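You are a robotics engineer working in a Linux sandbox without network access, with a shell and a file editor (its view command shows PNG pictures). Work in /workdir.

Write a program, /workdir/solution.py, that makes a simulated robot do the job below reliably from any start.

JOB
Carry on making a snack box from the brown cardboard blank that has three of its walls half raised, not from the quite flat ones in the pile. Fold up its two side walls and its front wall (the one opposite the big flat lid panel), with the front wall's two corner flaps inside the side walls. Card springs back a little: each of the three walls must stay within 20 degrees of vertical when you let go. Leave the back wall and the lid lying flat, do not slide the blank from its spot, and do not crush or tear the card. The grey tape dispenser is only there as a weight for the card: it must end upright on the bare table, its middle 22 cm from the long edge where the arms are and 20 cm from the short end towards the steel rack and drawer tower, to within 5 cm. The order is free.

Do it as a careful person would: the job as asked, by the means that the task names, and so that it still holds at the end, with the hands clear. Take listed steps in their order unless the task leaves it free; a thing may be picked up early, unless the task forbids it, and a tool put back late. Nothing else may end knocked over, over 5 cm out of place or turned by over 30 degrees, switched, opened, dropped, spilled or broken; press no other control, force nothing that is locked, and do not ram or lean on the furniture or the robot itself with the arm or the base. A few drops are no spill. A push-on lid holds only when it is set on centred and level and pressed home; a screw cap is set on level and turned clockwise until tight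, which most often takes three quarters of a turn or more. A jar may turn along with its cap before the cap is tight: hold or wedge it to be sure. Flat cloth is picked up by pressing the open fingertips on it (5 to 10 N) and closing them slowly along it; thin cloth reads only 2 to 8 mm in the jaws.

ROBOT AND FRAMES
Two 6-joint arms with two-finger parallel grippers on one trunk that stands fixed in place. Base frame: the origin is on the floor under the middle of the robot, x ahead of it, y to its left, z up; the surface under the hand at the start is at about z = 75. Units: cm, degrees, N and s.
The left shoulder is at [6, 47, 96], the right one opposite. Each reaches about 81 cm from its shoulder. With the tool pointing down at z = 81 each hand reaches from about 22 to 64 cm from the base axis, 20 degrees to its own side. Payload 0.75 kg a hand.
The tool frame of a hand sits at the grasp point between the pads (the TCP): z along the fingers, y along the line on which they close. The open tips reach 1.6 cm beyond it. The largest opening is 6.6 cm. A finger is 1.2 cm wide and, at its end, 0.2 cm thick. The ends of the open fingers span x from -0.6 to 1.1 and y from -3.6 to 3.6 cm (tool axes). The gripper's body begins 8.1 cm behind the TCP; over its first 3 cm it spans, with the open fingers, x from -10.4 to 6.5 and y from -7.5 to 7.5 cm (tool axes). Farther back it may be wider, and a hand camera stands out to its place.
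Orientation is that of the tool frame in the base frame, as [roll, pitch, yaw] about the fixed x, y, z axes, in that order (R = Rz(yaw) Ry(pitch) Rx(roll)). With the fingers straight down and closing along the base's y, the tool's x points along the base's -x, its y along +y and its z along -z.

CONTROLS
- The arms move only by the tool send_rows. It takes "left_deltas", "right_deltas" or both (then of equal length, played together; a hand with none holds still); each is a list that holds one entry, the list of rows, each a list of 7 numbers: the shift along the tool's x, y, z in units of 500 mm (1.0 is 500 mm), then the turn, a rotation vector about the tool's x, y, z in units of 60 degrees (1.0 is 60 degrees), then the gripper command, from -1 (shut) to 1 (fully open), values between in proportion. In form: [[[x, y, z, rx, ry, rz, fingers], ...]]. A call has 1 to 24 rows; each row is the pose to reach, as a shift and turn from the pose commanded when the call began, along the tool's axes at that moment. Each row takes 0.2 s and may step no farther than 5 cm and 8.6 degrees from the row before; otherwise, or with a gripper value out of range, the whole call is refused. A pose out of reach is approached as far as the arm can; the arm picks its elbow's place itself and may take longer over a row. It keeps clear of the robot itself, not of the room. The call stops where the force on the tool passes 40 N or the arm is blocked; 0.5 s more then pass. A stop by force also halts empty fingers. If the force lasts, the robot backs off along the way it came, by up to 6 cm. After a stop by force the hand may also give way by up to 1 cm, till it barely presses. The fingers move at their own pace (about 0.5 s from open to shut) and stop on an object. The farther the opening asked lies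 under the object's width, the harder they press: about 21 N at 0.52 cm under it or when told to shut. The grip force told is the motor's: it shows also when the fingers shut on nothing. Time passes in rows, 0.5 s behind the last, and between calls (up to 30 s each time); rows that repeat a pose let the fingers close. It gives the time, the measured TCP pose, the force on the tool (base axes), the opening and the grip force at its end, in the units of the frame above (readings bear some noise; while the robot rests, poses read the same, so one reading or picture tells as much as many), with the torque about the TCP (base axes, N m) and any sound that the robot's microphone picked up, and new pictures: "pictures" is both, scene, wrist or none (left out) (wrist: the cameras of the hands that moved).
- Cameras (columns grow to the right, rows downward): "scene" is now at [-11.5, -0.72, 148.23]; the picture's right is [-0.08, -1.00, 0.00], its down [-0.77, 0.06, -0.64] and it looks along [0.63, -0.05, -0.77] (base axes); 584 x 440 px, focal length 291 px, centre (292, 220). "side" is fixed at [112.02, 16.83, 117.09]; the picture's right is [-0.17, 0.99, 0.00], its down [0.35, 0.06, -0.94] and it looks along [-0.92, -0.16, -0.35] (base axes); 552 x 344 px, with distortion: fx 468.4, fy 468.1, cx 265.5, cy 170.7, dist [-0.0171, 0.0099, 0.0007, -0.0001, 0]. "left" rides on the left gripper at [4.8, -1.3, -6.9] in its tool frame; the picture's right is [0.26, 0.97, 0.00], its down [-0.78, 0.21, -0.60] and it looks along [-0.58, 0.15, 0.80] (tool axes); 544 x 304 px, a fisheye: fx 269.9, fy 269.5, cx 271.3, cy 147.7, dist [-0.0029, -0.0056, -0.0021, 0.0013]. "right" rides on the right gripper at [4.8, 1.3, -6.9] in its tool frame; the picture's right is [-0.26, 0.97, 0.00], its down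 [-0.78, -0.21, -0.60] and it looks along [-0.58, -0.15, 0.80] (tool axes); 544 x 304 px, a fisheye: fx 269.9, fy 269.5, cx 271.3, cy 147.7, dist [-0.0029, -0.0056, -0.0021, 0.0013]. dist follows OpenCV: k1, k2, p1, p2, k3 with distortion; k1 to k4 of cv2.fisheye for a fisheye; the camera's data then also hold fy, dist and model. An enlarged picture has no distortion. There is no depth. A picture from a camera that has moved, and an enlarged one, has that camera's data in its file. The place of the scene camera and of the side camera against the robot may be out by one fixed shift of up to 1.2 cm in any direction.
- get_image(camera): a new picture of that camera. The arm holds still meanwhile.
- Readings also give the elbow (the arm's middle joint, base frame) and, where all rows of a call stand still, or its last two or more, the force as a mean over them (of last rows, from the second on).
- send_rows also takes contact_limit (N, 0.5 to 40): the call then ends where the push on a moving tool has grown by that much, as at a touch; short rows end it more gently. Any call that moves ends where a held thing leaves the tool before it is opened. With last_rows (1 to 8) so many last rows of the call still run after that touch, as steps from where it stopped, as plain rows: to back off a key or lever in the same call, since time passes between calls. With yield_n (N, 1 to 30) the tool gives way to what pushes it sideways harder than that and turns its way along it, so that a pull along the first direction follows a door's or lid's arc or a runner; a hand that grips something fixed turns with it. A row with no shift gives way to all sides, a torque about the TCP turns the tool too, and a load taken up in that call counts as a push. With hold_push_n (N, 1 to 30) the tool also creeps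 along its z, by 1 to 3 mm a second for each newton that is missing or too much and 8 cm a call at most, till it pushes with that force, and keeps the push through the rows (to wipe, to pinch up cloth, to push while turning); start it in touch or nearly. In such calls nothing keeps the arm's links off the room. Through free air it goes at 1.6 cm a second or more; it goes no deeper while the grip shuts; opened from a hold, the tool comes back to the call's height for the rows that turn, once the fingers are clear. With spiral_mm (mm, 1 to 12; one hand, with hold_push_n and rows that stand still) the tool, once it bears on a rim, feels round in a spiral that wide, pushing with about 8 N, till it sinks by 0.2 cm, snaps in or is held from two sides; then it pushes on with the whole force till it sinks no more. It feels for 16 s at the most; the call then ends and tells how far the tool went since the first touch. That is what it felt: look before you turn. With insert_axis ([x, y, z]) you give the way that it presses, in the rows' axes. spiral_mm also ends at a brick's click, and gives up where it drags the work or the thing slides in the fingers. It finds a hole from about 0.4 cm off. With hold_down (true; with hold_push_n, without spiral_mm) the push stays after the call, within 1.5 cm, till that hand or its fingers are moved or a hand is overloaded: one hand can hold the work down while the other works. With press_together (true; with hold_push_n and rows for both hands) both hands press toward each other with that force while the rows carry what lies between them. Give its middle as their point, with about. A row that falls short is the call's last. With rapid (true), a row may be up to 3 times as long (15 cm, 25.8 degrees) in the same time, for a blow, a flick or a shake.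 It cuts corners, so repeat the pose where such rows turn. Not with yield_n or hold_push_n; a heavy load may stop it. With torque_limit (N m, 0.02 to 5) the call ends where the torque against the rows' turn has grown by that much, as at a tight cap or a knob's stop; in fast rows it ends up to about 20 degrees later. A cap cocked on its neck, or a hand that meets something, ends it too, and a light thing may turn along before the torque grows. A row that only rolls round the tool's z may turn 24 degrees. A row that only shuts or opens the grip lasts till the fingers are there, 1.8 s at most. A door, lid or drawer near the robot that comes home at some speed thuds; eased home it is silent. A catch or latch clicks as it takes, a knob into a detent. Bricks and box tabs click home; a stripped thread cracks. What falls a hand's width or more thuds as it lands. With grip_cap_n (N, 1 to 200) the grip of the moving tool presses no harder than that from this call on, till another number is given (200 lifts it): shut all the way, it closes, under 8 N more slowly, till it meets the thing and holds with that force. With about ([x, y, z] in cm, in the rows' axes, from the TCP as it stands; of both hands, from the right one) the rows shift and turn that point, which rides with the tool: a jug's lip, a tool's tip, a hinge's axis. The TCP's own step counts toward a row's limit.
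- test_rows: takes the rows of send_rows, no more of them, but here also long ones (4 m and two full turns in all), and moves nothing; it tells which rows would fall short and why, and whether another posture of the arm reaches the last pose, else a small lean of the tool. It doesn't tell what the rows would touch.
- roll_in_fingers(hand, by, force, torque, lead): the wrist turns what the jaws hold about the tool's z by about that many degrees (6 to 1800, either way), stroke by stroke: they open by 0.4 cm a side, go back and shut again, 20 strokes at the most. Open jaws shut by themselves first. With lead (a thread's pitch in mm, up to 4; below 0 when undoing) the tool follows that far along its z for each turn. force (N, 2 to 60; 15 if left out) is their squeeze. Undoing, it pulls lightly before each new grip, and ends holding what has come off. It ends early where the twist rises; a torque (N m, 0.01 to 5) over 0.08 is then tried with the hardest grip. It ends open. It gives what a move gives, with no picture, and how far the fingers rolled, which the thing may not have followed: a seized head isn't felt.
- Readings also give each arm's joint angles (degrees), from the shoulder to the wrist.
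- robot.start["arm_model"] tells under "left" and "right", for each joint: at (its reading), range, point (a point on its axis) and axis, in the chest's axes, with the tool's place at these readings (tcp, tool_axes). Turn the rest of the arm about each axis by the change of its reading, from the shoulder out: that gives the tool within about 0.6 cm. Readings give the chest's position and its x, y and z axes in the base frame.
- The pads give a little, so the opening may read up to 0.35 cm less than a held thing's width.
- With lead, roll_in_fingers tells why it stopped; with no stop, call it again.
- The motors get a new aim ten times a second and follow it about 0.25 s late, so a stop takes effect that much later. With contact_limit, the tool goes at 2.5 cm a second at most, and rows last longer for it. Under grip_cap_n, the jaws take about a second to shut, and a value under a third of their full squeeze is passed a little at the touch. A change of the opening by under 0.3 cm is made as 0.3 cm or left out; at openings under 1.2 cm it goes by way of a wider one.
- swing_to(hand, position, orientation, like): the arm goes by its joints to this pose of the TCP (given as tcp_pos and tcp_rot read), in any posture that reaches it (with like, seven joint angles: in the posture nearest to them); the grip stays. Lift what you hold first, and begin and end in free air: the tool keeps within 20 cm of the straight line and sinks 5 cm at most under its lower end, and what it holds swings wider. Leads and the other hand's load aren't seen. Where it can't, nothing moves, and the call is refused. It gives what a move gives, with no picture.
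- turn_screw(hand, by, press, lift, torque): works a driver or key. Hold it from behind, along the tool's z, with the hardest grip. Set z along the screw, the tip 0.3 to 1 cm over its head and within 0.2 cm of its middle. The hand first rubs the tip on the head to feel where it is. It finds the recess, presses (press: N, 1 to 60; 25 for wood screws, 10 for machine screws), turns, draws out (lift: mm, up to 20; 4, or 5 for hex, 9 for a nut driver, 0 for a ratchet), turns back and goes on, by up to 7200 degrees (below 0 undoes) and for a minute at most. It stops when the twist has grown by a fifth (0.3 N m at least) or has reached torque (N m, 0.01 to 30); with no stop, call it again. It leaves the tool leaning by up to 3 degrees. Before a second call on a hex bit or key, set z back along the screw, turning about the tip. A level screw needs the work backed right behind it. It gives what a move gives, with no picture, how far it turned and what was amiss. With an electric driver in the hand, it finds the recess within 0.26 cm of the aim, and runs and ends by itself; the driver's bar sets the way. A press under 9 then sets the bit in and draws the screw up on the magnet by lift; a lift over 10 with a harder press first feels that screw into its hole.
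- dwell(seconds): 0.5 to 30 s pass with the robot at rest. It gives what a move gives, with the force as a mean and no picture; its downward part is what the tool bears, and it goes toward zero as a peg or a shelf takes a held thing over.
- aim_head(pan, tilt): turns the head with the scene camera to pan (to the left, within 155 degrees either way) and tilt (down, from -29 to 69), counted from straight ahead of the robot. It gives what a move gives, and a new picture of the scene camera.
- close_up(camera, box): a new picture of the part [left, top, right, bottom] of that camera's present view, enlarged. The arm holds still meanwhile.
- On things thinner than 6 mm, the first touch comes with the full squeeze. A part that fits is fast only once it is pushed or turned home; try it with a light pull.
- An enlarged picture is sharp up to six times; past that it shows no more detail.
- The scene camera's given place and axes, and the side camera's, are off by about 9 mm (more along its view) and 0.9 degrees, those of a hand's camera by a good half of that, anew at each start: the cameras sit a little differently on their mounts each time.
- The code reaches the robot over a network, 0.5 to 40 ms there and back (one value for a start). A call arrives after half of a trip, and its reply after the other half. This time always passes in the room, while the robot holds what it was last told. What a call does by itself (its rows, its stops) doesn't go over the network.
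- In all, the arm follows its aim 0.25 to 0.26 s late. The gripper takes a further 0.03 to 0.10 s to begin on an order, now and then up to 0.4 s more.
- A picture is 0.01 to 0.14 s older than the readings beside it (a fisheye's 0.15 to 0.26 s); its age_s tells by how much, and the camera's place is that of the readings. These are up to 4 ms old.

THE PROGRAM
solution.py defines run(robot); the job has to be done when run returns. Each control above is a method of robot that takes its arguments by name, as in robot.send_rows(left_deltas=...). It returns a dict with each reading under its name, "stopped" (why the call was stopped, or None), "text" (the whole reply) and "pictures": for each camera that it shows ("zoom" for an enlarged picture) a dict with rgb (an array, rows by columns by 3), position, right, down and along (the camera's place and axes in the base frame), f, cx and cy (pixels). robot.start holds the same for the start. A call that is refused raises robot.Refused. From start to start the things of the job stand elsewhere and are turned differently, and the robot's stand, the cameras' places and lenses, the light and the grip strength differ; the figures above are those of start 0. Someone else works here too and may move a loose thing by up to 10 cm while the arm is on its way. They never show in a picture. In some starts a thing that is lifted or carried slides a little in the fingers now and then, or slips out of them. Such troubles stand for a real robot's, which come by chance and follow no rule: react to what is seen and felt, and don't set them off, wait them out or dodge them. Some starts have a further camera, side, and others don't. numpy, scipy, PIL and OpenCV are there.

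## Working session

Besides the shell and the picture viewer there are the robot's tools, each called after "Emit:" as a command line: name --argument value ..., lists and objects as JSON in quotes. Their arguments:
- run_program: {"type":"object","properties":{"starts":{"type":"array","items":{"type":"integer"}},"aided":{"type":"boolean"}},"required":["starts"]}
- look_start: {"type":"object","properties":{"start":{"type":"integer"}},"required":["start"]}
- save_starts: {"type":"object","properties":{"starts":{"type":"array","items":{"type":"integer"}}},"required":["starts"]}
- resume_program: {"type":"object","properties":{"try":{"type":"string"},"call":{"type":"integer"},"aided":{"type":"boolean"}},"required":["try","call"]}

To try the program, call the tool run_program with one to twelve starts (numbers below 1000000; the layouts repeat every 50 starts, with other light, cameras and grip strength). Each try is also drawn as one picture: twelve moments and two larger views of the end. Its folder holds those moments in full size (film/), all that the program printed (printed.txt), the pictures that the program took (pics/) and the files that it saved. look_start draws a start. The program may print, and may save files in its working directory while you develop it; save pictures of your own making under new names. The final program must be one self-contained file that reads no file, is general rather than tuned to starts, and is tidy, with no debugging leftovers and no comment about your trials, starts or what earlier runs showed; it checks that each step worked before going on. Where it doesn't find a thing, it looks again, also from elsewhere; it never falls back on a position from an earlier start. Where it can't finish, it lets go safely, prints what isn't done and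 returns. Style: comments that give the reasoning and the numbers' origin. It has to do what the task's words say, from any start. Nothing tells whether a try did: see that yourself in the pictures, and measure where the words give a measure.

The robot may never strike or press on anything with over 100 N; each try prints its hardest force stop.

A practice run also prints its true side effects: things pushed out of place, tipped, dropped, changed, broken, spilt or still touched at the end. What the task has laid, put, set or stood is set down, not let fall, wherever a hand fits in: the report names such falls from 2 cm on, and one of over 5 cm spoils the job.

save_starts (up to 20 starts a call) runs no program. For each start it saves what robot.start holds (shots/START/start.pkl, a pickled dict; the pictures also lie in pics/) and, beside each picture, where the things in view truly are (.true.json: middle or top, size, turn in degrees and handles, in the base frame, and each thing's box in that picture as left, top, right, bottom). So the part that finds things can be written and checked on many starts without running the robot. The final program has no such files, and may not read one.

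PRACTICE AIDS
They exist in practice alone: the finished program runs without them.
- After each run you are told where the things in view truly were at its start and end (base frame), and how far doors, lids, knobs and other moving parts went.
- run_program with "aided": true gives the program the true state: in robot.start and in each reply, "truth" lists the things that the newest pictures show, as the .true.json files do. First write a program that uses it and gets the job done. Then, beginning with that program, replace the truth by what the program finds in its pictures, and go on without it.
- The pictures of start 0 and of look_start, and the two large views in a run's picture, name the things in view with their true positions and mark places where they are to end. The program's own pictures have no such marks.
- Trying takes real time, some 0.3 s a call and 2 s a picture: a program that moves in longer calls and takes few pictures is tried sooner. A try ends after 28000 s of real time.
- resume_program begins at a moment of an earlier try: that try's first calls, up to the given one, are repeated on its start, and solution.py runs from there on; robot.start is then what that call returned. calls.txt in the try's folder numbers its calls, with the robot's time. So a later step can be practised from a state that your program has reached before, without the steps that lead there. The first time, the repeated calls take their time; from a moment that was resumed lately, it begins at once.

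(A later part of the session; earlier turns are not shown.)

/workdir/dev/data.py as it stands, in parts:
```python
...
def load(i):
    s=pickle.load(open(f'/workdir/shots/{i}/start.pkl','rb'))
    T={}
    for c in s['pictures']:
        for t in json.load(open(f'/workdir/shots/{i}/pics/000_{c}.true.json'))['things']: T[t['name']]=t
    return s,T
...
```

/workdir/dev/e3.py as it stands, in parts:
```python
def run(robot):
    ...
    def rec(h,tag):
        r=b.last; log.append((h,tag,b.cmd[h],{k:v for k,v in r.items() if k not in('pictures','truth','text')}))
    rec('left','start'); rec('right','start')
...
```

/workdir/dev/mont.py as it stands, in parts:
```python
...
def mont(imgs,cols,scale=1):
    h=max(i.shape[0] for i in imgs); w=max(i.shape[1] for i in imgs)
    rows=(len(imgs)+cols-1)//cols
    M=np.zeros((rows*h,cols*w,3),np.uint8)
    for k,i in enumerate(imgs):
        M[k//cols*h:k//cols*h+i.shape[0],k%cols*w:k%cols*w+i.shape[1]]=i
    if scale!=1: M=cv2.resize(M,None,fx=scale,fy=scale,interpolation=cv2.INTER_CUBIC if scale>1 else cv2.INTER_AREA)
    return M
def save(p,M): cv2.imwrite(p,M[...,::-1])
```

Emit:
run_program --starts '[1,2,3]'

```text
start 1: the program ran to its end; ended at 283 s after 180 calls; force stops 0; side effects: none; picture: runs/007_start1/film.png
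truly, at the start (base frame, cm): left wall middle [48.0, 4.9, 77.7], turned to 54.9 degrees (shut 90.0, open 0.0); right wall middle [48.0, -14.9, 77.7], turned to 54.9 degrees (shut 90.0, open 0.0); front wall middle [40.0, -5.0, 77.9], turned to 55.0 degrees (shut 90.0, open 0.0); tape dispenser middle [54.0, -5.0, 78.7], turned 0.0 degrees; packing table's front top [38.0, 7.0, 75.0], turned -90.0 degrees; front right corner flap middle [42.4, -12.8, 79.6], turned to 90.0 degrees (shut 90.0, open 0.0); front right locking tongue middle [44.5, -15.5, 78.6], turned to -0.0 degrees (shut 25.0, open 0.0); back right locking tongue middle [51.5, -15.5, 78.6], turned to -0.0 degrees (shut 25.0, open 0.0); front left corner flap middle [42.4, 2.8, 79.6], turned to 90.0 degrees (shut 90.0, open 0.0); front left locking tongue middle [44.5, 5.5, 78.6], turned to -0.0 degrees (shut 25.0, open 0.0); half-folded box middle [48.0, -5.0, 75.0], turned 180.0 degrees; back right corner flap middle [57.3, -15.5, 75.1], turned to 0.1 degrees (shut 90.0, open 0.0); kitchen scale tare button middle [49.1, 19.5, 76.9], slid to -0.0 (shut 0.0, open 0.2); back left locking tongue middle [51.5, 5.5, 78.6], turned to -0.0 degrees (shut 25.0, open 0.0); back wall middle [57.5, -5.0, 75.0], turned to 0.0 degrees (shut 90.0, open 0.0); right lid skirt middle [66.7, -15.5, 75.0], turned to 0.0 degrees (shut 90.0, open 0.0)
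truly, at the end (base frame, cm): left wall middle [48.0, 4.9, 77.7], turned to 54.9 degrees (shut 90.0, open 0.0); right wall middle [48.0, -14.9, 77.7], turned to 54.9 degrees (shut 90.0, open 0.0); front wall middle [40.0, -5.0, 77.9], turned to 55.0 degrees (shut 90.0, open 0.0); tape dispenser middle [54.0, -5.0, 78.7], turned 0.0 degrees; packing table's front top [38.0, 7.0, 75.0], turned -90.0 degrees; front right locking tongue middle [44.5, -15.5, 78.6], turned to -0.0 degrees (shut 25.0, open 0.0); kitchen scale tare button middle [49.1, 19.5, 76.9], slid to -0.0 (shut 0.0, open 0.2); front right corner flap middle [42.4, -12.8, 79.6], turned to 90.0 degrees (shut 90.0, open 0.0); back right locking tongue middle [51.5, -15.5, 78.6], turned to -0.0 degrees (shut 25.0, open 0.0); kitchen scale middle [57.7, 25.0, 75.9], turned -90.0 degrees; front left locking tongue middle [44.5, 5.5, 78.6], turned to -0.0 degrees (shut 25.0, open 0.0); front left corner flap middle [42.4, 2.8, 79.6], turned to 90.0 degrees (shut 90.0, open 0.0); back right corner flap middle [57.3, -15.5, 75.1], turned to 0.1 degrees (shut 90.0, open 0.0); back left locking tongue middle [51.5, 5.5, 78.6], turned to -0.0 degrees (shut 25.0, open 0.0); half-folded box middle [48.0, -5.0, 75.0], turned 180.0 degrees; back left corner flap middle [57.3, 5.5, 75.1], turned to 0.1 degrees (shut 90.0, open 0.0)
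truly, parts that move: left wall turns from 90 (shut) to 0 (open) degrees: 54.9 at the start, 54.9 to 54.9 on the way, 54.9 at the end; right wall turns from 90 (shut) to 0 (open) degrees: 54.9 at the start, 54.9 to 54.9 on the way, 54.9 at the end; front wall turns from 90 (shut) to 0 (open) degrees: 55 at the start, 55 to 55 on the way, 55 at the end; front right corner flap turns from 90 (shut) to 0 (open) degrees: 90 at the start, 90 to 90 on the way, 90 at the end; front right locking tongue turns from 25 (shut) to 0 (open) degrees: -0 at the start, -0 to -0 on the way, -0 at the end; back right locking tongue turns from 25 (shut) to 0 (open) degrees: -0 at the start, -0 to -0 on the way, -0 at the end; front left corner flap turns from 90 (shut) to 0 (open) degrees: 90 at the start, 90 to 90 on the way, 90 at the end; front left locking tongue turns from 25 (shut) to 0 (open) degrees: -0 at the start, -0 to -0 on the way, -0 at the end

start 2: the program ran to its end; ended at 280 s after 180 calls; force stops 0; side effects: none; picture: runs/007_start2/film.png
truly, at the start (base frame, cm): left wall middle [48.0, -0.1, 77.7], turned to 55.2 degrees (shut 90.0, open 0.0); right wall middle [48.0, -19.9, 77.7], turned to 54.9 degrees (shut 90.0, open 0.0); front wall middle [40.0, -10.0, 77.9], turned to 55.2 degrees (shut 90.0, open 0.0); tape dispenser middle [54.0, -10.0, 78.7], turned 0.0 degrees; packing table's front top [38.0, 2.0, 75.0], turned -90.0 degrees; front right corner flap middle [42.4, -17.8, 79.6], turned to 90.0 degrees (shut 90.0, open 0.0); front right locking tongue middle [44.5, -20.5, 78.6], turned to -0.0 degrees (shut 25.0, open 0.0); front left corner flap middle [42.4, -2.2, 79.6], turned to 90.0 degrees (shut 90.0,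 open 0.0); back right locking tongue middle [51.5, -20.5, 78.6], turned to -0.0 degrees (shut 25.0, open 0.0); front left locking tongue middle [44.5, 0.5, 78.7], turned to -0.0 degrees (shut 25.0, open 0.0); kitchen scale tare button middle [40.7, 14.5, 76.9], slid to -0.0 (shut 0.0, open 0.2); half-folded box middle [48.0, -10.0, 75.0], turned 180.0 degrees; back left locking tongue middle [51.5, 0.5, 78.7], turned to -0.0 degrees (shut 25.0, open 0.0); back right corner flap middle [57.3, -20.5, 75.3], turned to 5.0 degrees (shut 90.0, open 0.0); kitchen scale middle [49.3, 20.0, 75.9], turned -90.0 degrees; back wall middle [57.5, -10.0, 75.0], turned to 0.0 degrees (shut 90.0, open 0.0)
truly, at the end (base frame, cm): left wall middle [48.0, -0.1, 77.7], turned to 55.2 degrees (shut 90.0, open 0.0); right wall middle [48.0, -19.9, 77.7], turned to 54.9 degrees (shut 90.0, open 0.0); front wall middle [40.0, -10.0, 77.9], turned to 55.2 degrees (shut 90.0, open 0.0); tape dispenser middle [54.0, -10.0, 78.7], turned 0.0 degrees; packing table's front top [38.0, 2.0, 75.0], turned -90.0 degrees; front right locking tongue middle [44.5, -20.5, 78.6], turned to -0.0 degrees (shut 25.0, open 0.0); front right corner flap middle [42.4, -17.8, 79.6], turned to 90.0 degrees (shut 90.0, open 0.0); back right locking tongue middle [51.5, -20.5, 78.6], turned to -0.0 degrees (shut 25.0, open 0.0); kitchen scale tare button middle [40.7, 14.5, 76.9], slid to -0.0 (shut 0.0, open 0.2); kitchen scale middle [49.3, 20.0, 75.9], turned -90.0 degrees; back right corner flap middle [57.3, -20.5, 75.3], turned to 5.0 degrees (shut 90.0, open 0.0); half-folded box middle [48.0, -10.0, 75.0], turned 180.0 degrees; front left corner flap middle [42.4, -2.2, 79.6], turned to 90.0 degrees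 (shut 90.0, open 0.0); front left locking tongue middle [44.5, 0.5, 78.7], turned to -0.0 degrees (shut 25.0, open 0.0); back wall middle [57.5, -10.0, 75.0], turned to 0.0 degrees (shut 90.0, open 0.0); right lid skirt middle [66.7, -20.6, 75.1], turned to 0.0 degrees (shut 90.0, open 0.0)
truly, parts that move: left wall turns from 90 (shut) to 0 (open) degrees: 55.2 at the start, 55.2 to 55.2 on the way, 55.2 at the end; right wall turns from 90 (shut) to 0 (open) degrees: 54.9 at the start, 54.9 to 54.9 on the way, 54.9 at the end; front wall turns from 90 (shut) to 0 (open) degrees: 55.2 at the start, 55.2 to 55.2 on the way, 55.2 at the end; front right corner flap turns from 90 (shut) to 0 (open) degrees: 90 at the start, 90 to 90 on the way, 90 at the end; front right locking tongue turns from 25 (shut) to 0 (open) degrees: -0 at the start, -0 to -0 on the way, -0 at the end; front left corner flap turns from 90 (shut) to 0 (open) degrees: 90 at the start, 90 to 90 on the way, 90 at the end; back right locking tongue turns from 25 (shut) to 0 (open) degrees: -0 at the start, -0 to -0 on the way, -0 at the end; front left locking tongue turns from 25 (shut) to 0 (open) degrees: -0 at the start, -0 to -0 on the way, -0 at the end

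start 3: the program ran to its end; ended at 281 s after 180 calls; force stops 0; side effects: none; picture: runs/007_start3/film.png
truly, at the start (base frame, cm): left wall middle [48.0, 4.9, 77.7], turned to 54.9 degrees (shut 90.0, open 0.0); right wall middle [48.0, -14.9, 77.7], turned to 54.9 degrees (shut 90.0, open 0.0); front wall middle [40.0, -5.0, 77.9], turned to 55.0 degrees (shut 90.0, open 0.0); tape dispenser middle [54.0, -5.0, 78.7], turned 0.0 degrees; packing table's front top [38.0, 7.0, 75.0], turned -90.0 degrees; front right corner flap middle [42.4, -12.8, 79.6], turned to 90.0 degrees (shut 90.0, open 0.0); front right locking tongue middle [44.5, -15.5, 78.6], turned to -0.0 degrees (shut 25.0, open 0.0); back right locking tongue middle [51.5, -15.5, 78.6], turned to -0.0 degrees (shut 25.0, open 0.0); half-folded box middle [48.0, -5.0, 75.0], turned -180.0 degrees; front left corner flap middle [42.4, 2.8, 79.6], turned to 90.0 degrees (shut 90.0, open 0.0); front left locking tongue middle [44.5, 5.5, 78.6], turned to -0.0 degrees (shut 25.0, open 0.0); back right corner flap middle [57.3, -15.5, 75.1], turned to 0.1 degrees (shut 90.0, open 0.0); back left locking tongue middle [51.5, 5.5, 78.6], turned to -0.0 degrees (shut 25.0, open 0.0); back wall middle [57.5, -5.0, 75.0], turned to 0.0 degrees (shut 90.0, open 0.0); kitchen scale tare button middle [51.3, 19.5, 76.9], slid to -0.0 (shut 0.0, open 0.2); right lid skirt middle [66.7, -15.5, 75.0], turned to 0.0 degrees (shut 90.0, open 0.0)
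truly, at the end (base frame, cm): left wall middle [48.0, 4.9, 77.7], turned to 54.9 degrees (shut 90.0, open 0.0); right wall middle [48.0, -14.9, 77.7], turned to 54.9 degrees (shut 90.0, open 0.0); front wall middle [40.0, -5.0, 77.9], turned to 55.0 degrees (shut 90.0, open 0.0); tape dispenser middle [54.0, -5.0, 78.7], turned 0.0 degrees; packing table's front top [38.0, 7.0, 75.0], turned -90.0 degrees; front right locking tongue middle [44.5, -15.5, 78.6], turned to -0.0 degrees (shut 25.0, open 0.0); front right corner flap middle [42.4, -12.8, 79.6], turned to 90.0 degrees (shut 90.0, open 0.0); kitchen scale tare button middle [51.3, 19.5, 76.9], slid to -0.0 (shut 0.0, open 0.2); back right locking tongue middle [51.5, -15.5, 78.6], turned to -0.0 degrees (shut 25.0, open 0.0); kitchen scale middle [59.9, 25.0, 75.9], turned -90.0 degrees; front left locking tongue middle [44.5, 5.5, 78.6], turned to -0.0 degrees (shut 25.0, open 0.0); front left corner flap middle [42.4, 2.8, 79.6], turned to 90.0 degrees (shut 90.0, open 0.0); back right corner flap middle [57.3, -15.5, 75.1], turned to 0.1 degrees (shut 90.0, open 0.0); back left locking tongue middle [51.5, 5.5, 78.6], turned to -0.0 degrees (shut 25.0, open 0.0); half-folded box middle [48.0, -5.0, 75.0], turned -180.0 degrees; back left corner flap middle [57.3, 5.5, 75.1], turned to 0.1 degrees (shut 90.0, open 0.0)
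truly, parts that move: left wall turns from 90 (shut) to 0 (open) degrees: 54.9 at the start, 54.9 to 54.9 on the way, 54.9 at the end; right wall turns from 90 (shut) to 0 (open) degrees: 54.9 at the start, 54.9 to 54.9 on the way, 54.9 at the end; front wall turns from 90 (shut) to 0 (open) degrees: 55 at the start, 55 to 55 on the way, 55 at the end; front right corner flap turns from 90 (shut) to 0 (open) degrees: 90 at the start, 90 to 90 on the way, 90 at the end; front right locking tongue turns from 25 (shut) to 0 (open) degrees: -0 at the start, -0 to -0 on the way, -0 at the end; back right locking tongue turns from 25 (shut) to 0 (open) degrees: -0 at the start, -0 to -0 on the way, -0 at the end; front left corner flap turns from 90 (shut) to 0 (open) degrees: 90 at the start, 90 to 90 on the way, 90 at the end; front left locking tongue turns from 25 (shut) to 0 (open) degrees: -0 at the start, -0 to -0 on the way, -0 at the end
```

```bash
cd /workdir; cat > dev/kin.py <<'E'
import numpy as np
from scipy.spatial.transform import Rotation as Rot
J=[0,1,3,4,5,6]
def RM(rpy): return Rot.from_euler('xyz',rpy,degrees=True).as_matrix()
class Kin:
    def __init__(s,m,chest):
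        s.at=np.array(m['at'])[J]; s.pt=np.array(m['point'])[J]+chest; s.ax=np.array(m['axis'])[J]; s.ax/=np.linalg.norm(s.ax,axis=1)[:,None]
        s.p0=np.array(m['tcp'])+chest; s.R0=Rot.from_matrix(np.array(m['tool_axes']).T).as_matrix()
    def fk(s,q):
        R=np.eye(3); t=np.zeros(3); A=[];P=[]
        for a,p,d in zip(s.ax,s.pt,np.radians(q-s.at)):
            A.append(R@a); P.append(R@p+t)
            Q=Rot.from_rotvec(a*d).as_matrix(); t=t+R@(p-Q@p); R=R@Q
        p=R@s.p0+t; A=np.array(A)
        return p,R@s.R0,np.vstack([np.cross(A,p-np.array(P)).T,A.T])
    def ik(s,p,R,q):
        q=np.array(q,float)
        for i in range(30):
            a,A,Jm=s.fk(q); e=np.r_[p-a,Rot.from_matrix(R@A.T).as_rotvec()]
            d=np.linalg.solve(Jm,e); q+=np.degrees(d*min(1,0.3/np.abs(d).max()))
            if np.abs(d).max()<1e-6: break
        return q
E
python3 -c "
import sys,pickle; sys.path.insert(0,'dev')
from kin import *
np.set_printoptions(suppress=True,precision=2,linewidth=200)
import matplotlib
" 2>&1 | tail -1
python3 - <<'E'
import sys,pickle; sys.path.insert(0,'/workdir/dev')
from kin import *
np.set_printoptions(suppress=True,precision=2,linewidth=200)
for st in (1,2,3):
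  m,log=pickle.load(open(f'/workdir/runs/007_start{st}/log.pkl','rb'))
  for h in('right','left'):
    L=[l for l in log if l[0]==h]; K=Kin(m[h],np.array(L[0][3]['chest position']))
    prev=None; E=[];S=[];T=[];fe=[]
    for _,tag,(p,R),r in L:
        q=np.array(r[h+'_joint angles'])[J]; a,A,Jm=K.fk(q); fe.append(a-r[h+'_tcp_pos'])
        qm=K.ik(np.array(r[h+'_tcp_pos']),RM(r[h+'_tcp_rot']),q)
        qc=K.ik(p,R,q)
        tau=Jm[:3].T@np.array(r[h+'_force'])/100+Jm[3:].T@np.array(r[h+'_wrist_torque'])
        if prev is not None:
            if tag=='big': E.append(qc-qm); S.append(qm-prev); T.append(tau)
            if st==1 and h=='right' and (tag=='dwell' and len(E)<8 or tag=='small' and len(fe)<58): print(tag,'dq',qm-prev,'err',qc-qm,'tau',tau)
        prev=qm
    E=np.array(E);S=np.array(S);T=np.array(T)
    print(st,h,'fk err',np.abs(fe).max(0))
    for j in range(6):
        u=E[S[:,j]>0.5,j]; d=E[S[:,j]<-0.5,j]; c=np.polyfit(T[:,j],E[:,j],1)
        print('  j',j,'up %.2f+-%.2f down %.2f+-%.2f'%(u.mean(),u.std(),d.mean(),d.std()),'tau fit',c,'res %.2f'%(E[:,j]-np.polyval(c,T[:,j])).std())
E
```

```text
ModuleNotFoundError: No module named 'matplotlib'
dwell dq [-0.04  0.01 -0.09  0.07  0.01  0.01] err [-0.19  0.44 -0.1   0.01 -0.56  0.26] tau [ 0.08  0.77  4.4   0.36  2.78 -0.02]
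dwell dq [-0.    0.11 -0.14  0.    0.03 -0.01] err [-0.18  0.33  0.04  0.   -0.6   0.27] tau [-0.65  0.63  3.85  0.06  2.52 -0.02]
dwell dq [ 0.06 -0.24  0.38  0.09 -0.13  0.11] err [ 0.15 -1.4   0.54  0.06 -0.91 -0.13] tau [ 0.31  1.04 -3.59 -0.26 -2.18 -0.01]
dwell dq [ 0.02 -0.08  0.03  0.06  0.03 -0.13] err [ 0.13 -1.32  0.51  0.   -0.94  0.  ] tau [ 0.49  1.42 -2.11 -0.08 -1.55 -0.01]
small dq [-0.   -0.13  0.35  0.15 -0.36 -0.3 ] err [-0.24 -1.39  0.08 -0.08 -0.9   0.34] tau [ 1.05  2.19 -0.32  0.23 -0.92 -0.01]
small dq [-0.31 -0.08 -0.47  0.24 -0.03 -0.52] err [-0.23 -0.99  0.03 -0.16 -0.8   0.42] tau [ 0.04  3.45  3.42  0.52  0.79 -0.03]
small dq [-0.3   0.   -0.34  0.16  0.01 -0.4 ] err [-0.22 -0.66 -0.17 -0.18 -0.73  0.39] tau [-0.23  2.05  3.16  0.38  1.27 -0.02]
small dq [-0.39  0.01 -0.57  0.09 -0.   -0.5 ] err [-0.13 -0.34 -0.14 -0.12 -0.65  0.45] tau [-0.24  1.62  3.61  0.45  1.64  0.  ]
small dq [-0.3  -0.01 -0.57  0.2   0.09 -0.49] err [-0.13  0.01 -0.12 -0.17 -0.66  0.51] tau [-0.28  1.61  4.1   0.5   2.   -0.02]
small dq [-0.23 -0.05 -0.51  0.04  0.09 -0.23] err [-0.19  0.39 -0.16 -0.06 -0.67  0.31] tau [-0.66  1.14  4.33  0.39  2.27 -0.04]
small dq [-0.32  0.24 -0.61  0.21  0.22 -0.54] err [-0.16  0.49 -0.11 -0.11 -0.79  0.41] tau [ 0.01  0.51  4.41  0.56  2.63 -0.03]
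small dq [-0.    0.02 -0.04  0.01  0.01 -0.01] err [ 0.13  0.13  0.49 -0.27 -0.9   0.85] tau [-0.21 -0.89 -0.55 -0.21 -0.08 -0.06]
small dq [ 0.29 -0.02  0.43 -0.01 -0.14  0.49] err [ 0.13 -0.2   0.61 -0.41 -0.85  0.79] tau [-0.32 -1.76 -2.36 -0.4  -0.8   0.01]
small dq [ 0.3   0.04  0.51 -0.23 -0.02  0.41] err [ 0.12 -0.57  0.65 -0.33 -0.91  0.81] tau [ 0.17 -0.95 -3.3  -0.36 -1.59  0.04]
small dq [ 0.33 -0.06  0.64 -0.2  -0.09  0.52] err [ 0.09 -0.84  0.54 -0.28 -0.9   0.72] tau [ 0.36 -0.52 -3.19 -0.3  -1.67  0.04]
small dq [0.23 0.02 0.35 0.07 0.03 0.19] err [ 0.16 -1.19  0.73 -0.5  -1.    0.97] tau [ 0.56 -0.25 -3.63 -0.3  -2.2   0.01]
small dq [ 0.41 -0.03  0.68 -0.24 -0.12  0.64] err [ 0.06 -1.49  0.58 -0.41 -0.95  0.77] tau [ 0.4   0.61 -4.29 -0.46 -2.82 -0.01]
small dq [ 0.25 -0.1   0.58 -0.2  -0.15  0.41] err [ 0.12 -1.71  0.52 -0.36 -0.86  0.8 ] tau [ 0.68  1.1  -3.72 -0.25 -2.7   0.02]
small dq [ 0.33 -0.42  0.47 -0.08  0.08  0.37] err [ 0.09 -1.61  0.57 -0.42 -1.    0.86] tau [ 1.06  0.91 -4.45 -0.24 -3.09  0.04]
small dq [ 0.26 -0.17  0.3  -0.1  -0.02  0.34] err [ 0.14 -1.76  0.77 -0.47 -1.03  0.96] tau [ 1.06  0.82 -4.31 -0.24 -2.92  0.04]
small dq [ 0.31 -0.47  0.64 -0.26 -0.04  0.6 ] err [ 0.14 -1.61  0.64 -0.36 -1.03  0.8 ] tau [ 0.53  0.46 -4.51 -0.44 -2.84  0.02]
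small dq [ 0.34 -0.04  0.    0.03  0.03  0.19] err [ 0.06 -1.18  0.02 -0.35 -0.76  0.74] tau [-0.5   1.89  0.89  0.08 -0.2  -0.  ]
small dq [ 0.22  0.03 -0.47 -0.01  0.21  0.07] err [ 0.09 -0.81 -0.15 -0.31 -0.66  0.8 ] tau [-0.97  2.62  2.87  0.27  0.8   0.02]
1 right fk err [0.08 0.06 0.08]
  j 0 up 0.14+-0.10 down -0.21+-0.05 tau fit [-0.   -0.02] res 0.18
  j 1 up 0.71+-0.19 down -1.58+-0.20 tau fit [-0.26 -0.22] res 1.08
  j 2 up 0.69+-0.16 down -0.49+-0.24 tau fit [-0.14  0.18] res 0.21
  j 3 up 0.05+-0.25 down -0.62+-0.31 tau fit [ 0.32 -0.31] res 0.43
  j 4 up -0.32+-0.19 down -1.06+-0.30 tau fit [ 0.1  -0.69] res 0.35
  j 5 up 0.88+-0.41 down 0.22+-0.15 tau fit [1.2  0.54] res 0.45
1 left fk err [0.07 0.07 0.09]
  j 0 up 0.24+-0.09 down -0.19+-0.09 tau fit [-0.05  0.  ] res 0.22
  j 1 up 0.59+-0.13 down -1.44+-0.24 tau fit [ 0.01 -0.54] res 0.98
  j 2 up 0.57+-0.25 down -0.47+-0.17 tau fit [-0.11  0.14] res 0.17
  j 3 up -0.25+-0.24 down -0.88+-0.33 tau fit [ 0.34 -0.65] res 0.40
  j 4 up -0.42+-0.24 down -0.99+-0.16 tau fit [ 0.03 -0.71] res 0.34
  j 5 up 0.96+-0.30 down 0.26+-0.23 tau fit [3.23 0.59] res 0.43
2 right fk err [0.07 0.06 0.09]
  j 0 up 0.22+-0.07 down -0.15+-0.17 tau fit [0.02 0.05] res 0.21
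  j 1 up 0.54+-0.14 down -1.59+-0.19 tau fit [ 0.07 -0.48] res 1.07
  j 2 up 0.76+-0.24 down -0.39+-0.24 tau fit [-0.11  0.27] res 0.21
  j 3 up 0.01+-0.23 down -0.73+-0.26 tau fit [ 0.24 -0.39] res 0.43
  j 4 up -0.23+-0.17 down -0.95+-0.30 tau fit [ 0.08 -0.58] res 0.35
  j 5 up 0.74+-0.24 down 0.24+-0.44 tau fit [2.63 0.5 ] res 0.40
2 left fk err [0.06 0.07 0.1 ]
  j 0 up 0.14+-0.15 down -0.14+-0.11 tau fit [ 0.01 -0.01] res 0.19
  j 1 up 0.95+-0.09 down -1.34+-0.29 tau fit [ 0.19 -0.61] res 1.08
  j 2 up 0.76+-0.37 down -0.44+-0.24 tau fit [-0.13  0.25] res 0.23
  j 3 up -0.03+-0.35 down -0.74+-0.40 tau fit [ 0.57 -0.51] res 0.44
  j 4 up -0.50+-0.24 down -1.21+-0.25 tau fit [ 0.06 -0.85] res 0.38
  j 5 up 0.84+-0.49 down 0.24+-0.39 tau fit [4.24 0.46] res 0.44
3 right fk err [0.06 0.07 0.09]
  j 0 up 0.15+-0.12 down -0.18+-0.09 tau fit [0.03 0.  ] res 0.18
  j 1 up 0.34+-0.13 down -1.69+-0.24 tau fit [ 0.08 -0.62] res 0.99
  j 2 up 0.99+-0.26 down -0.02+-0.18 tau fit [-0.1   0.57] res 0.23
  j 3 up -0.06+-0.25 down -0.77+-0.40 tau fit [ 0.36 -0.44] res 0.46
  j 4 up -0.55+-0.19 down -1.13+-0.31 tau fit [ 0.06 -0.84] res 0.33
  j 5 up 1.04+-0.39 down 0.33+-0.26 tau fit [2.14 0.66] res 0.47
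3 left fk err [0.05 0.06 0.08]
  j 0 up 0.19+-0.11 down -0.14+-0.13 tau fit [0.01 0.01] res 0.20
  j 1 up 0.76+-0.16 down -1.36+-0.28 tau fit [ 0.05 -0.48] res 1.02
  j 2 up 0.63+-0.33 down -0.57+-0.24 tau fit [-0.13  0.17] res 0.24
  j 3 up -0.27+-0.27 down -0.96+-0.47 tau fit [ 0.49 -0.75] res 0.45
  j 4 up -0.19+-0.28 down -0.99+-0.27 tau fit [ 0.06 -0.61] res 0.45
  j 5 up 1.02+-0.44 down 0.56+-0.39 tau fit [2.49 0.72] res 0.45
```

```bash
cd /workdir
cat > dev/cam.py <<'E'
import numpy as np, cv2, pickle
from scipy.spatial.transform import Rotation as Rot
from scipy.optimize import least_squares
np.set_printoptions(suppress=True,precision=2,linewidth=200)
class Cam:
    def __init__(s,p):
        s.rgb=p['rgb']; s.pos=np.array(p['position'],float); s.R=Rot.from_matrix(np.array([p['right'],p['down'],p['along']])).as_matrix()
        s.f=np.array([p['f'],p.get('fy',p['f'])]); s.c=np.array([p['cx'],p['cy']]); s.model=p.get('model'); s.dist=p.get('dist')
    def moved(s,x):
        import copy; c=copy.copy(s); c.pos=s.pos+x[:3]; c.R=s.R@Rot.from_rotvec(x[3:6],degrees=True).as_matrix().T; return c
    def proj(s,P):
        d=(np.asarray(P,float)-s.pos)@s.R.T
        if s.model=='fisheye':
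            r=np.hypot(d[...,0],d[...,1])+1e-9; t=np.arctan2(r,d[...,2]); k=s.dist
            xy=d[...,:2]*(t*(1+k[0]*t**2+k[1]*t**4+k[2]*t**6+k[3]*t**8)/r)[...,None]
        else: xy=d[...,:2]/d[...,2:]
        return xy*s.f+s.c-0.5
    def ray(s,uv):
        xy=(np.asarray(uv,float)+0.5-s.c)/s.f
        return np.concatenate([xy,np.ones_like(xy[...,:1])],-1)@s.R
    def plane(s,o,a,b,w,h):
        U,V=np.meshgrid(np.arange(w),np.arange(h)); P=np.array(o)+U[...,None]*np.array(a)+V[...,None]*np.array(b)
        uv=s.proj(P).astype(np.float32); return cv2.remap(s.rgb,uv[...,0],uv[...,1],cv2.INTER_CUBIC)
def pic(path):
    return Cam(list(pickle.load(open(path,'rb'))['reply']['pictures'].values())[0])
def pnp(c,P,uv):
    f=lambda x: np.r_[(c.moved(x).proj(P)-uv).ravel(),x[:3]/1.0,x[3:]/2.0]
    r=least_squares(f,np.zeros(6)); print('pnp',r.x,'res',r.fun[:-6].round(1)); return c.moved(r.x)
def grid(im,x0,y0,sx,sy,step=1,lab=2):
    im=im.copy(); h,w=im.shape[:2]; ov=im.copy()
    for ax,(o,s,n) in enumerate(((x0,sx,w),(y0,sy,h))):
        a,b=sorted((o,o+s*n))
        for v in np.arange(np.ceil(a),b,step):
            k=int(round((v-o)/s)); p,q=((k,0),(k,h)) if ax==0 else ((0,k),(w,k))
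            cv2.line(ov,p,q,(0,0,255),1)
            if v%lab==0: cv2.putText(im,'%g'%v,(p[0]+2,p[1]+10),0,0.4,(0,0,255),1);cv2.putText(ov,'%g'%v,(p[0]+2,p[1]+10),0,0.4,(0,0,255),1)
    return cv2.addWeighted(im,0.75,ov,0.25,0)
E
python3 - <<'E'
import sys; sys.path.insert(0,'/workdir/dev')
from cam import *; from mont import *
d='/workdir/runs/005_start0/'
B=np.array([48,-5,75.])
c=pic(d+'z_box.pkl')
P=np.array([[6,8,.1],[6,-8,.1],[13,8,.1],[13,-8,.1]])+B
uv=np.array([[254,347],[607,368],[260,240],[603,258]])/1.5-0.17
c2=pnp(c,P,uv)
s=1/26
im=c2.plane(B+[30,15,.1],[0,-s,0],[-s,0,0],780,1100)
im=grid(im,15,30,-s,-s)
c=pic(d+'z_wide.pkl'); c.pos=c2.pos;c.R=c2.R
s=1/16
im2=c.plane(B+[38,50,0],[0,-s,0],[-s,0,0],800,1100)
im2=grid(im2,50,38,-s,-s,1,2)
save('/workdir/view/a.png',mont([im,im2],2))
E
```

```text
pnp [ 0.61 -0.28 -1.37  0.17 -0.08 -0.42] res [-0.5  0.7  0.5  0.2  1.5 -0.6 -1.4 -0.3]
```

View /workdir/view/a.png

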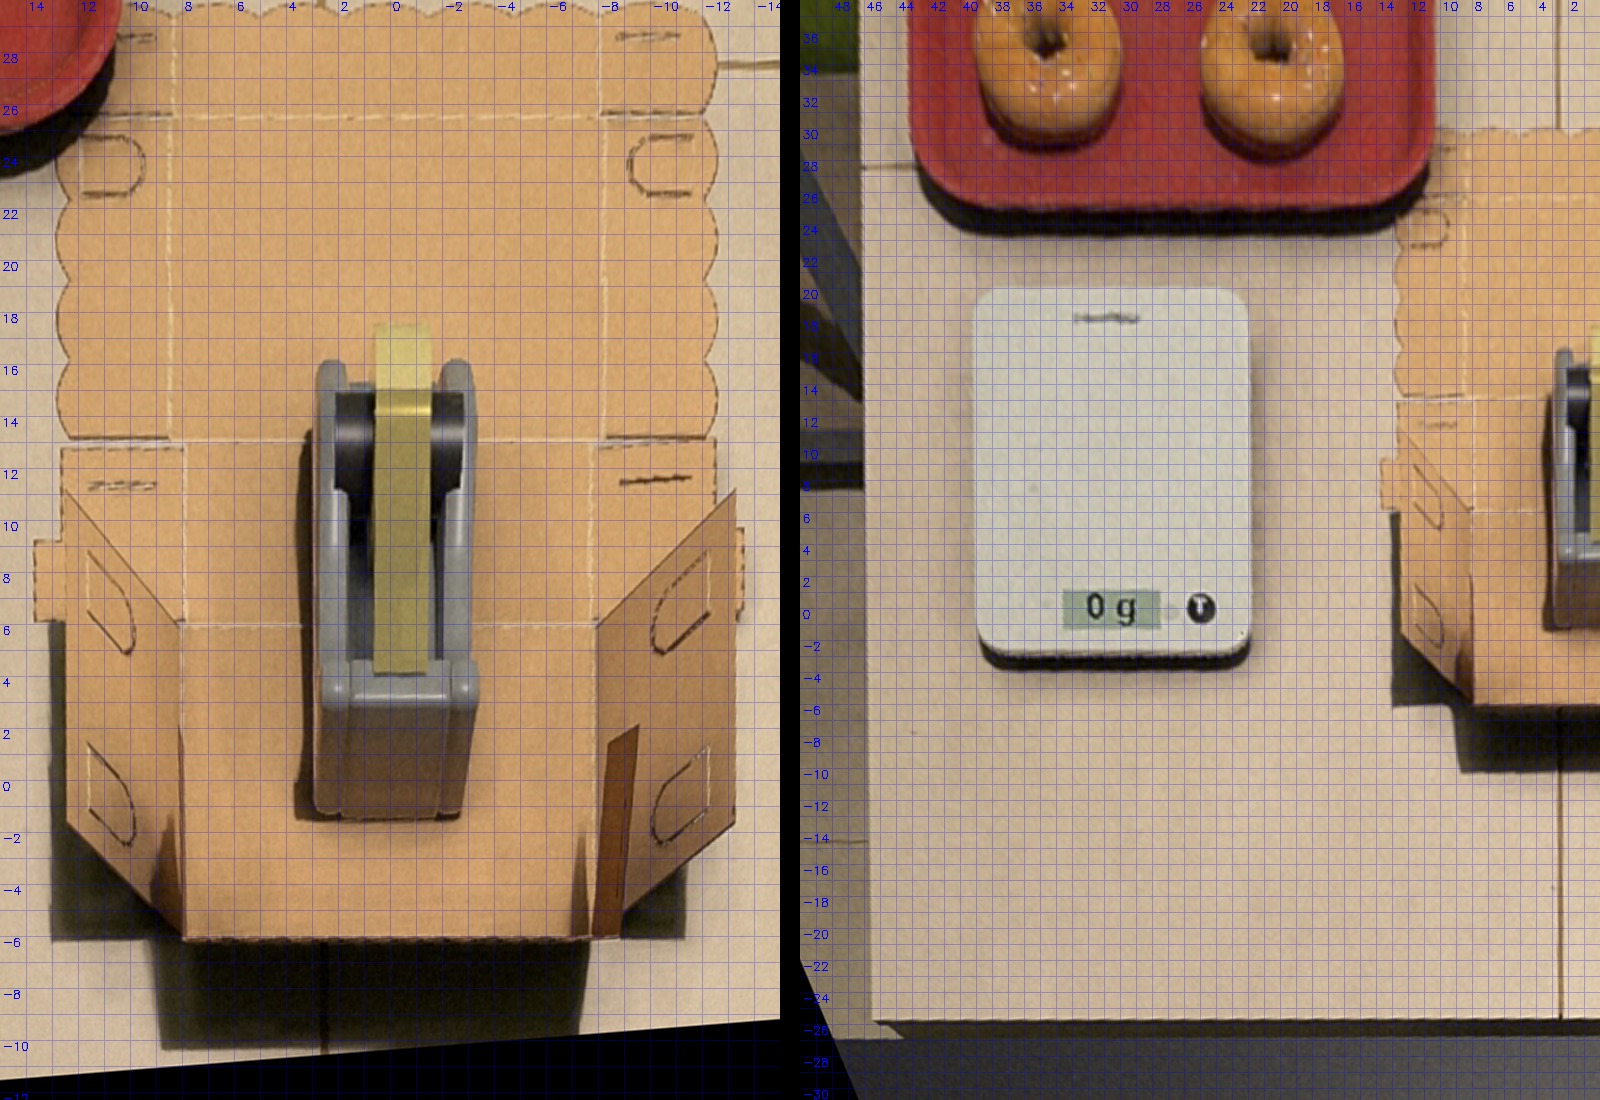

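```bash
cd /workdir; python3 - <<'E'
import sys; sys.path.insert(0,'/workdir/dev')
from cam import *; from mont import *
d='/workdir/runs/005_start0/'
B=np.array([48,-5,75.]); D=B+[6,0,.1]
c=pic(d+'l5z.pkl')
print(c.rgb.shape,c.f,c.c)
c4=pic(d+'l4z.pkl')
k=1.2*1307/1325
o=np.array([653,644])
P=np.array([[-6,-8,.1],[6,8,.1],[13,7.8,.1],[12.8,12.5,.1],[6.3,13.5,.1],[-6,8+6.6*np.cos(np.radians(55.2)),6.6*np.sin(np.radians(55.2))]])+B
uv=(np.array([[746,1161],[982,1011],[1108,1043],[1141,970],[1024,909]])-o)/k-0.1
c4=pnp(c4,P[:5],uv)
o=np.array([653,1288])
uv=(np.array([[682,1827],[937,1692],[1084,1720],[1117,1650],[969,1596]])-o)/k-0.1
c5=pnp(c,P[:5],uv)
cs=pic(d+'z_side2.pkl')
P=np.array([[6,-8,.1],[6,8,.1],[-6,-8,.1],[-6,8,.1],[13,-7.8,.1],[13,7.8,.1]])+B
uv=(np.array([[1035,957],[1547,1010],[1175,760],[1615,800],[915,1098],[1487,1165]])-[876,660])/1.5-.17
cs=pnp(cs,P,uv)
s=1/40; ims=[]
for y in (2.9,0.95):
  for c in (c4,c5):
    ims.append(grid(c.plane(D+[-9,y,9],[s,0,0],[0,0,-s],720,400),-9,9,s,-s,1,1))
save('/workdir/view/a.png',mont(ims,2))
pickle.dump((c4,c5,cs),open('/workdir/dev/cams0.pkl','wb'))
E
```

```text
(544, 544, 3) [406.3 406.3] [274.9 247.1]
pnp [ 0.14 -0.4  -0.81  0.12  0.64  1.23] res [ 0.3  0.3  0.6 -1.  -2.8  1.5  1.9 -1.9 -0.2  1.1]
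pnp [ 1.21 -1.25  0.24 -0.42 -0.31 -0.07] res [ 1.1  0.7 -2.6 -1.3 -2.6  0.7  2.2 -0.8  1.7  0.9]
pnp [-0.13 -0.32 -0.43  0.18 -0.33  0.21] res [-6.3 -1.2 -0.2 -0.1 -3.7  0.1  6.2  0.9  7.5  1.1 -3.6 -0.7]
```

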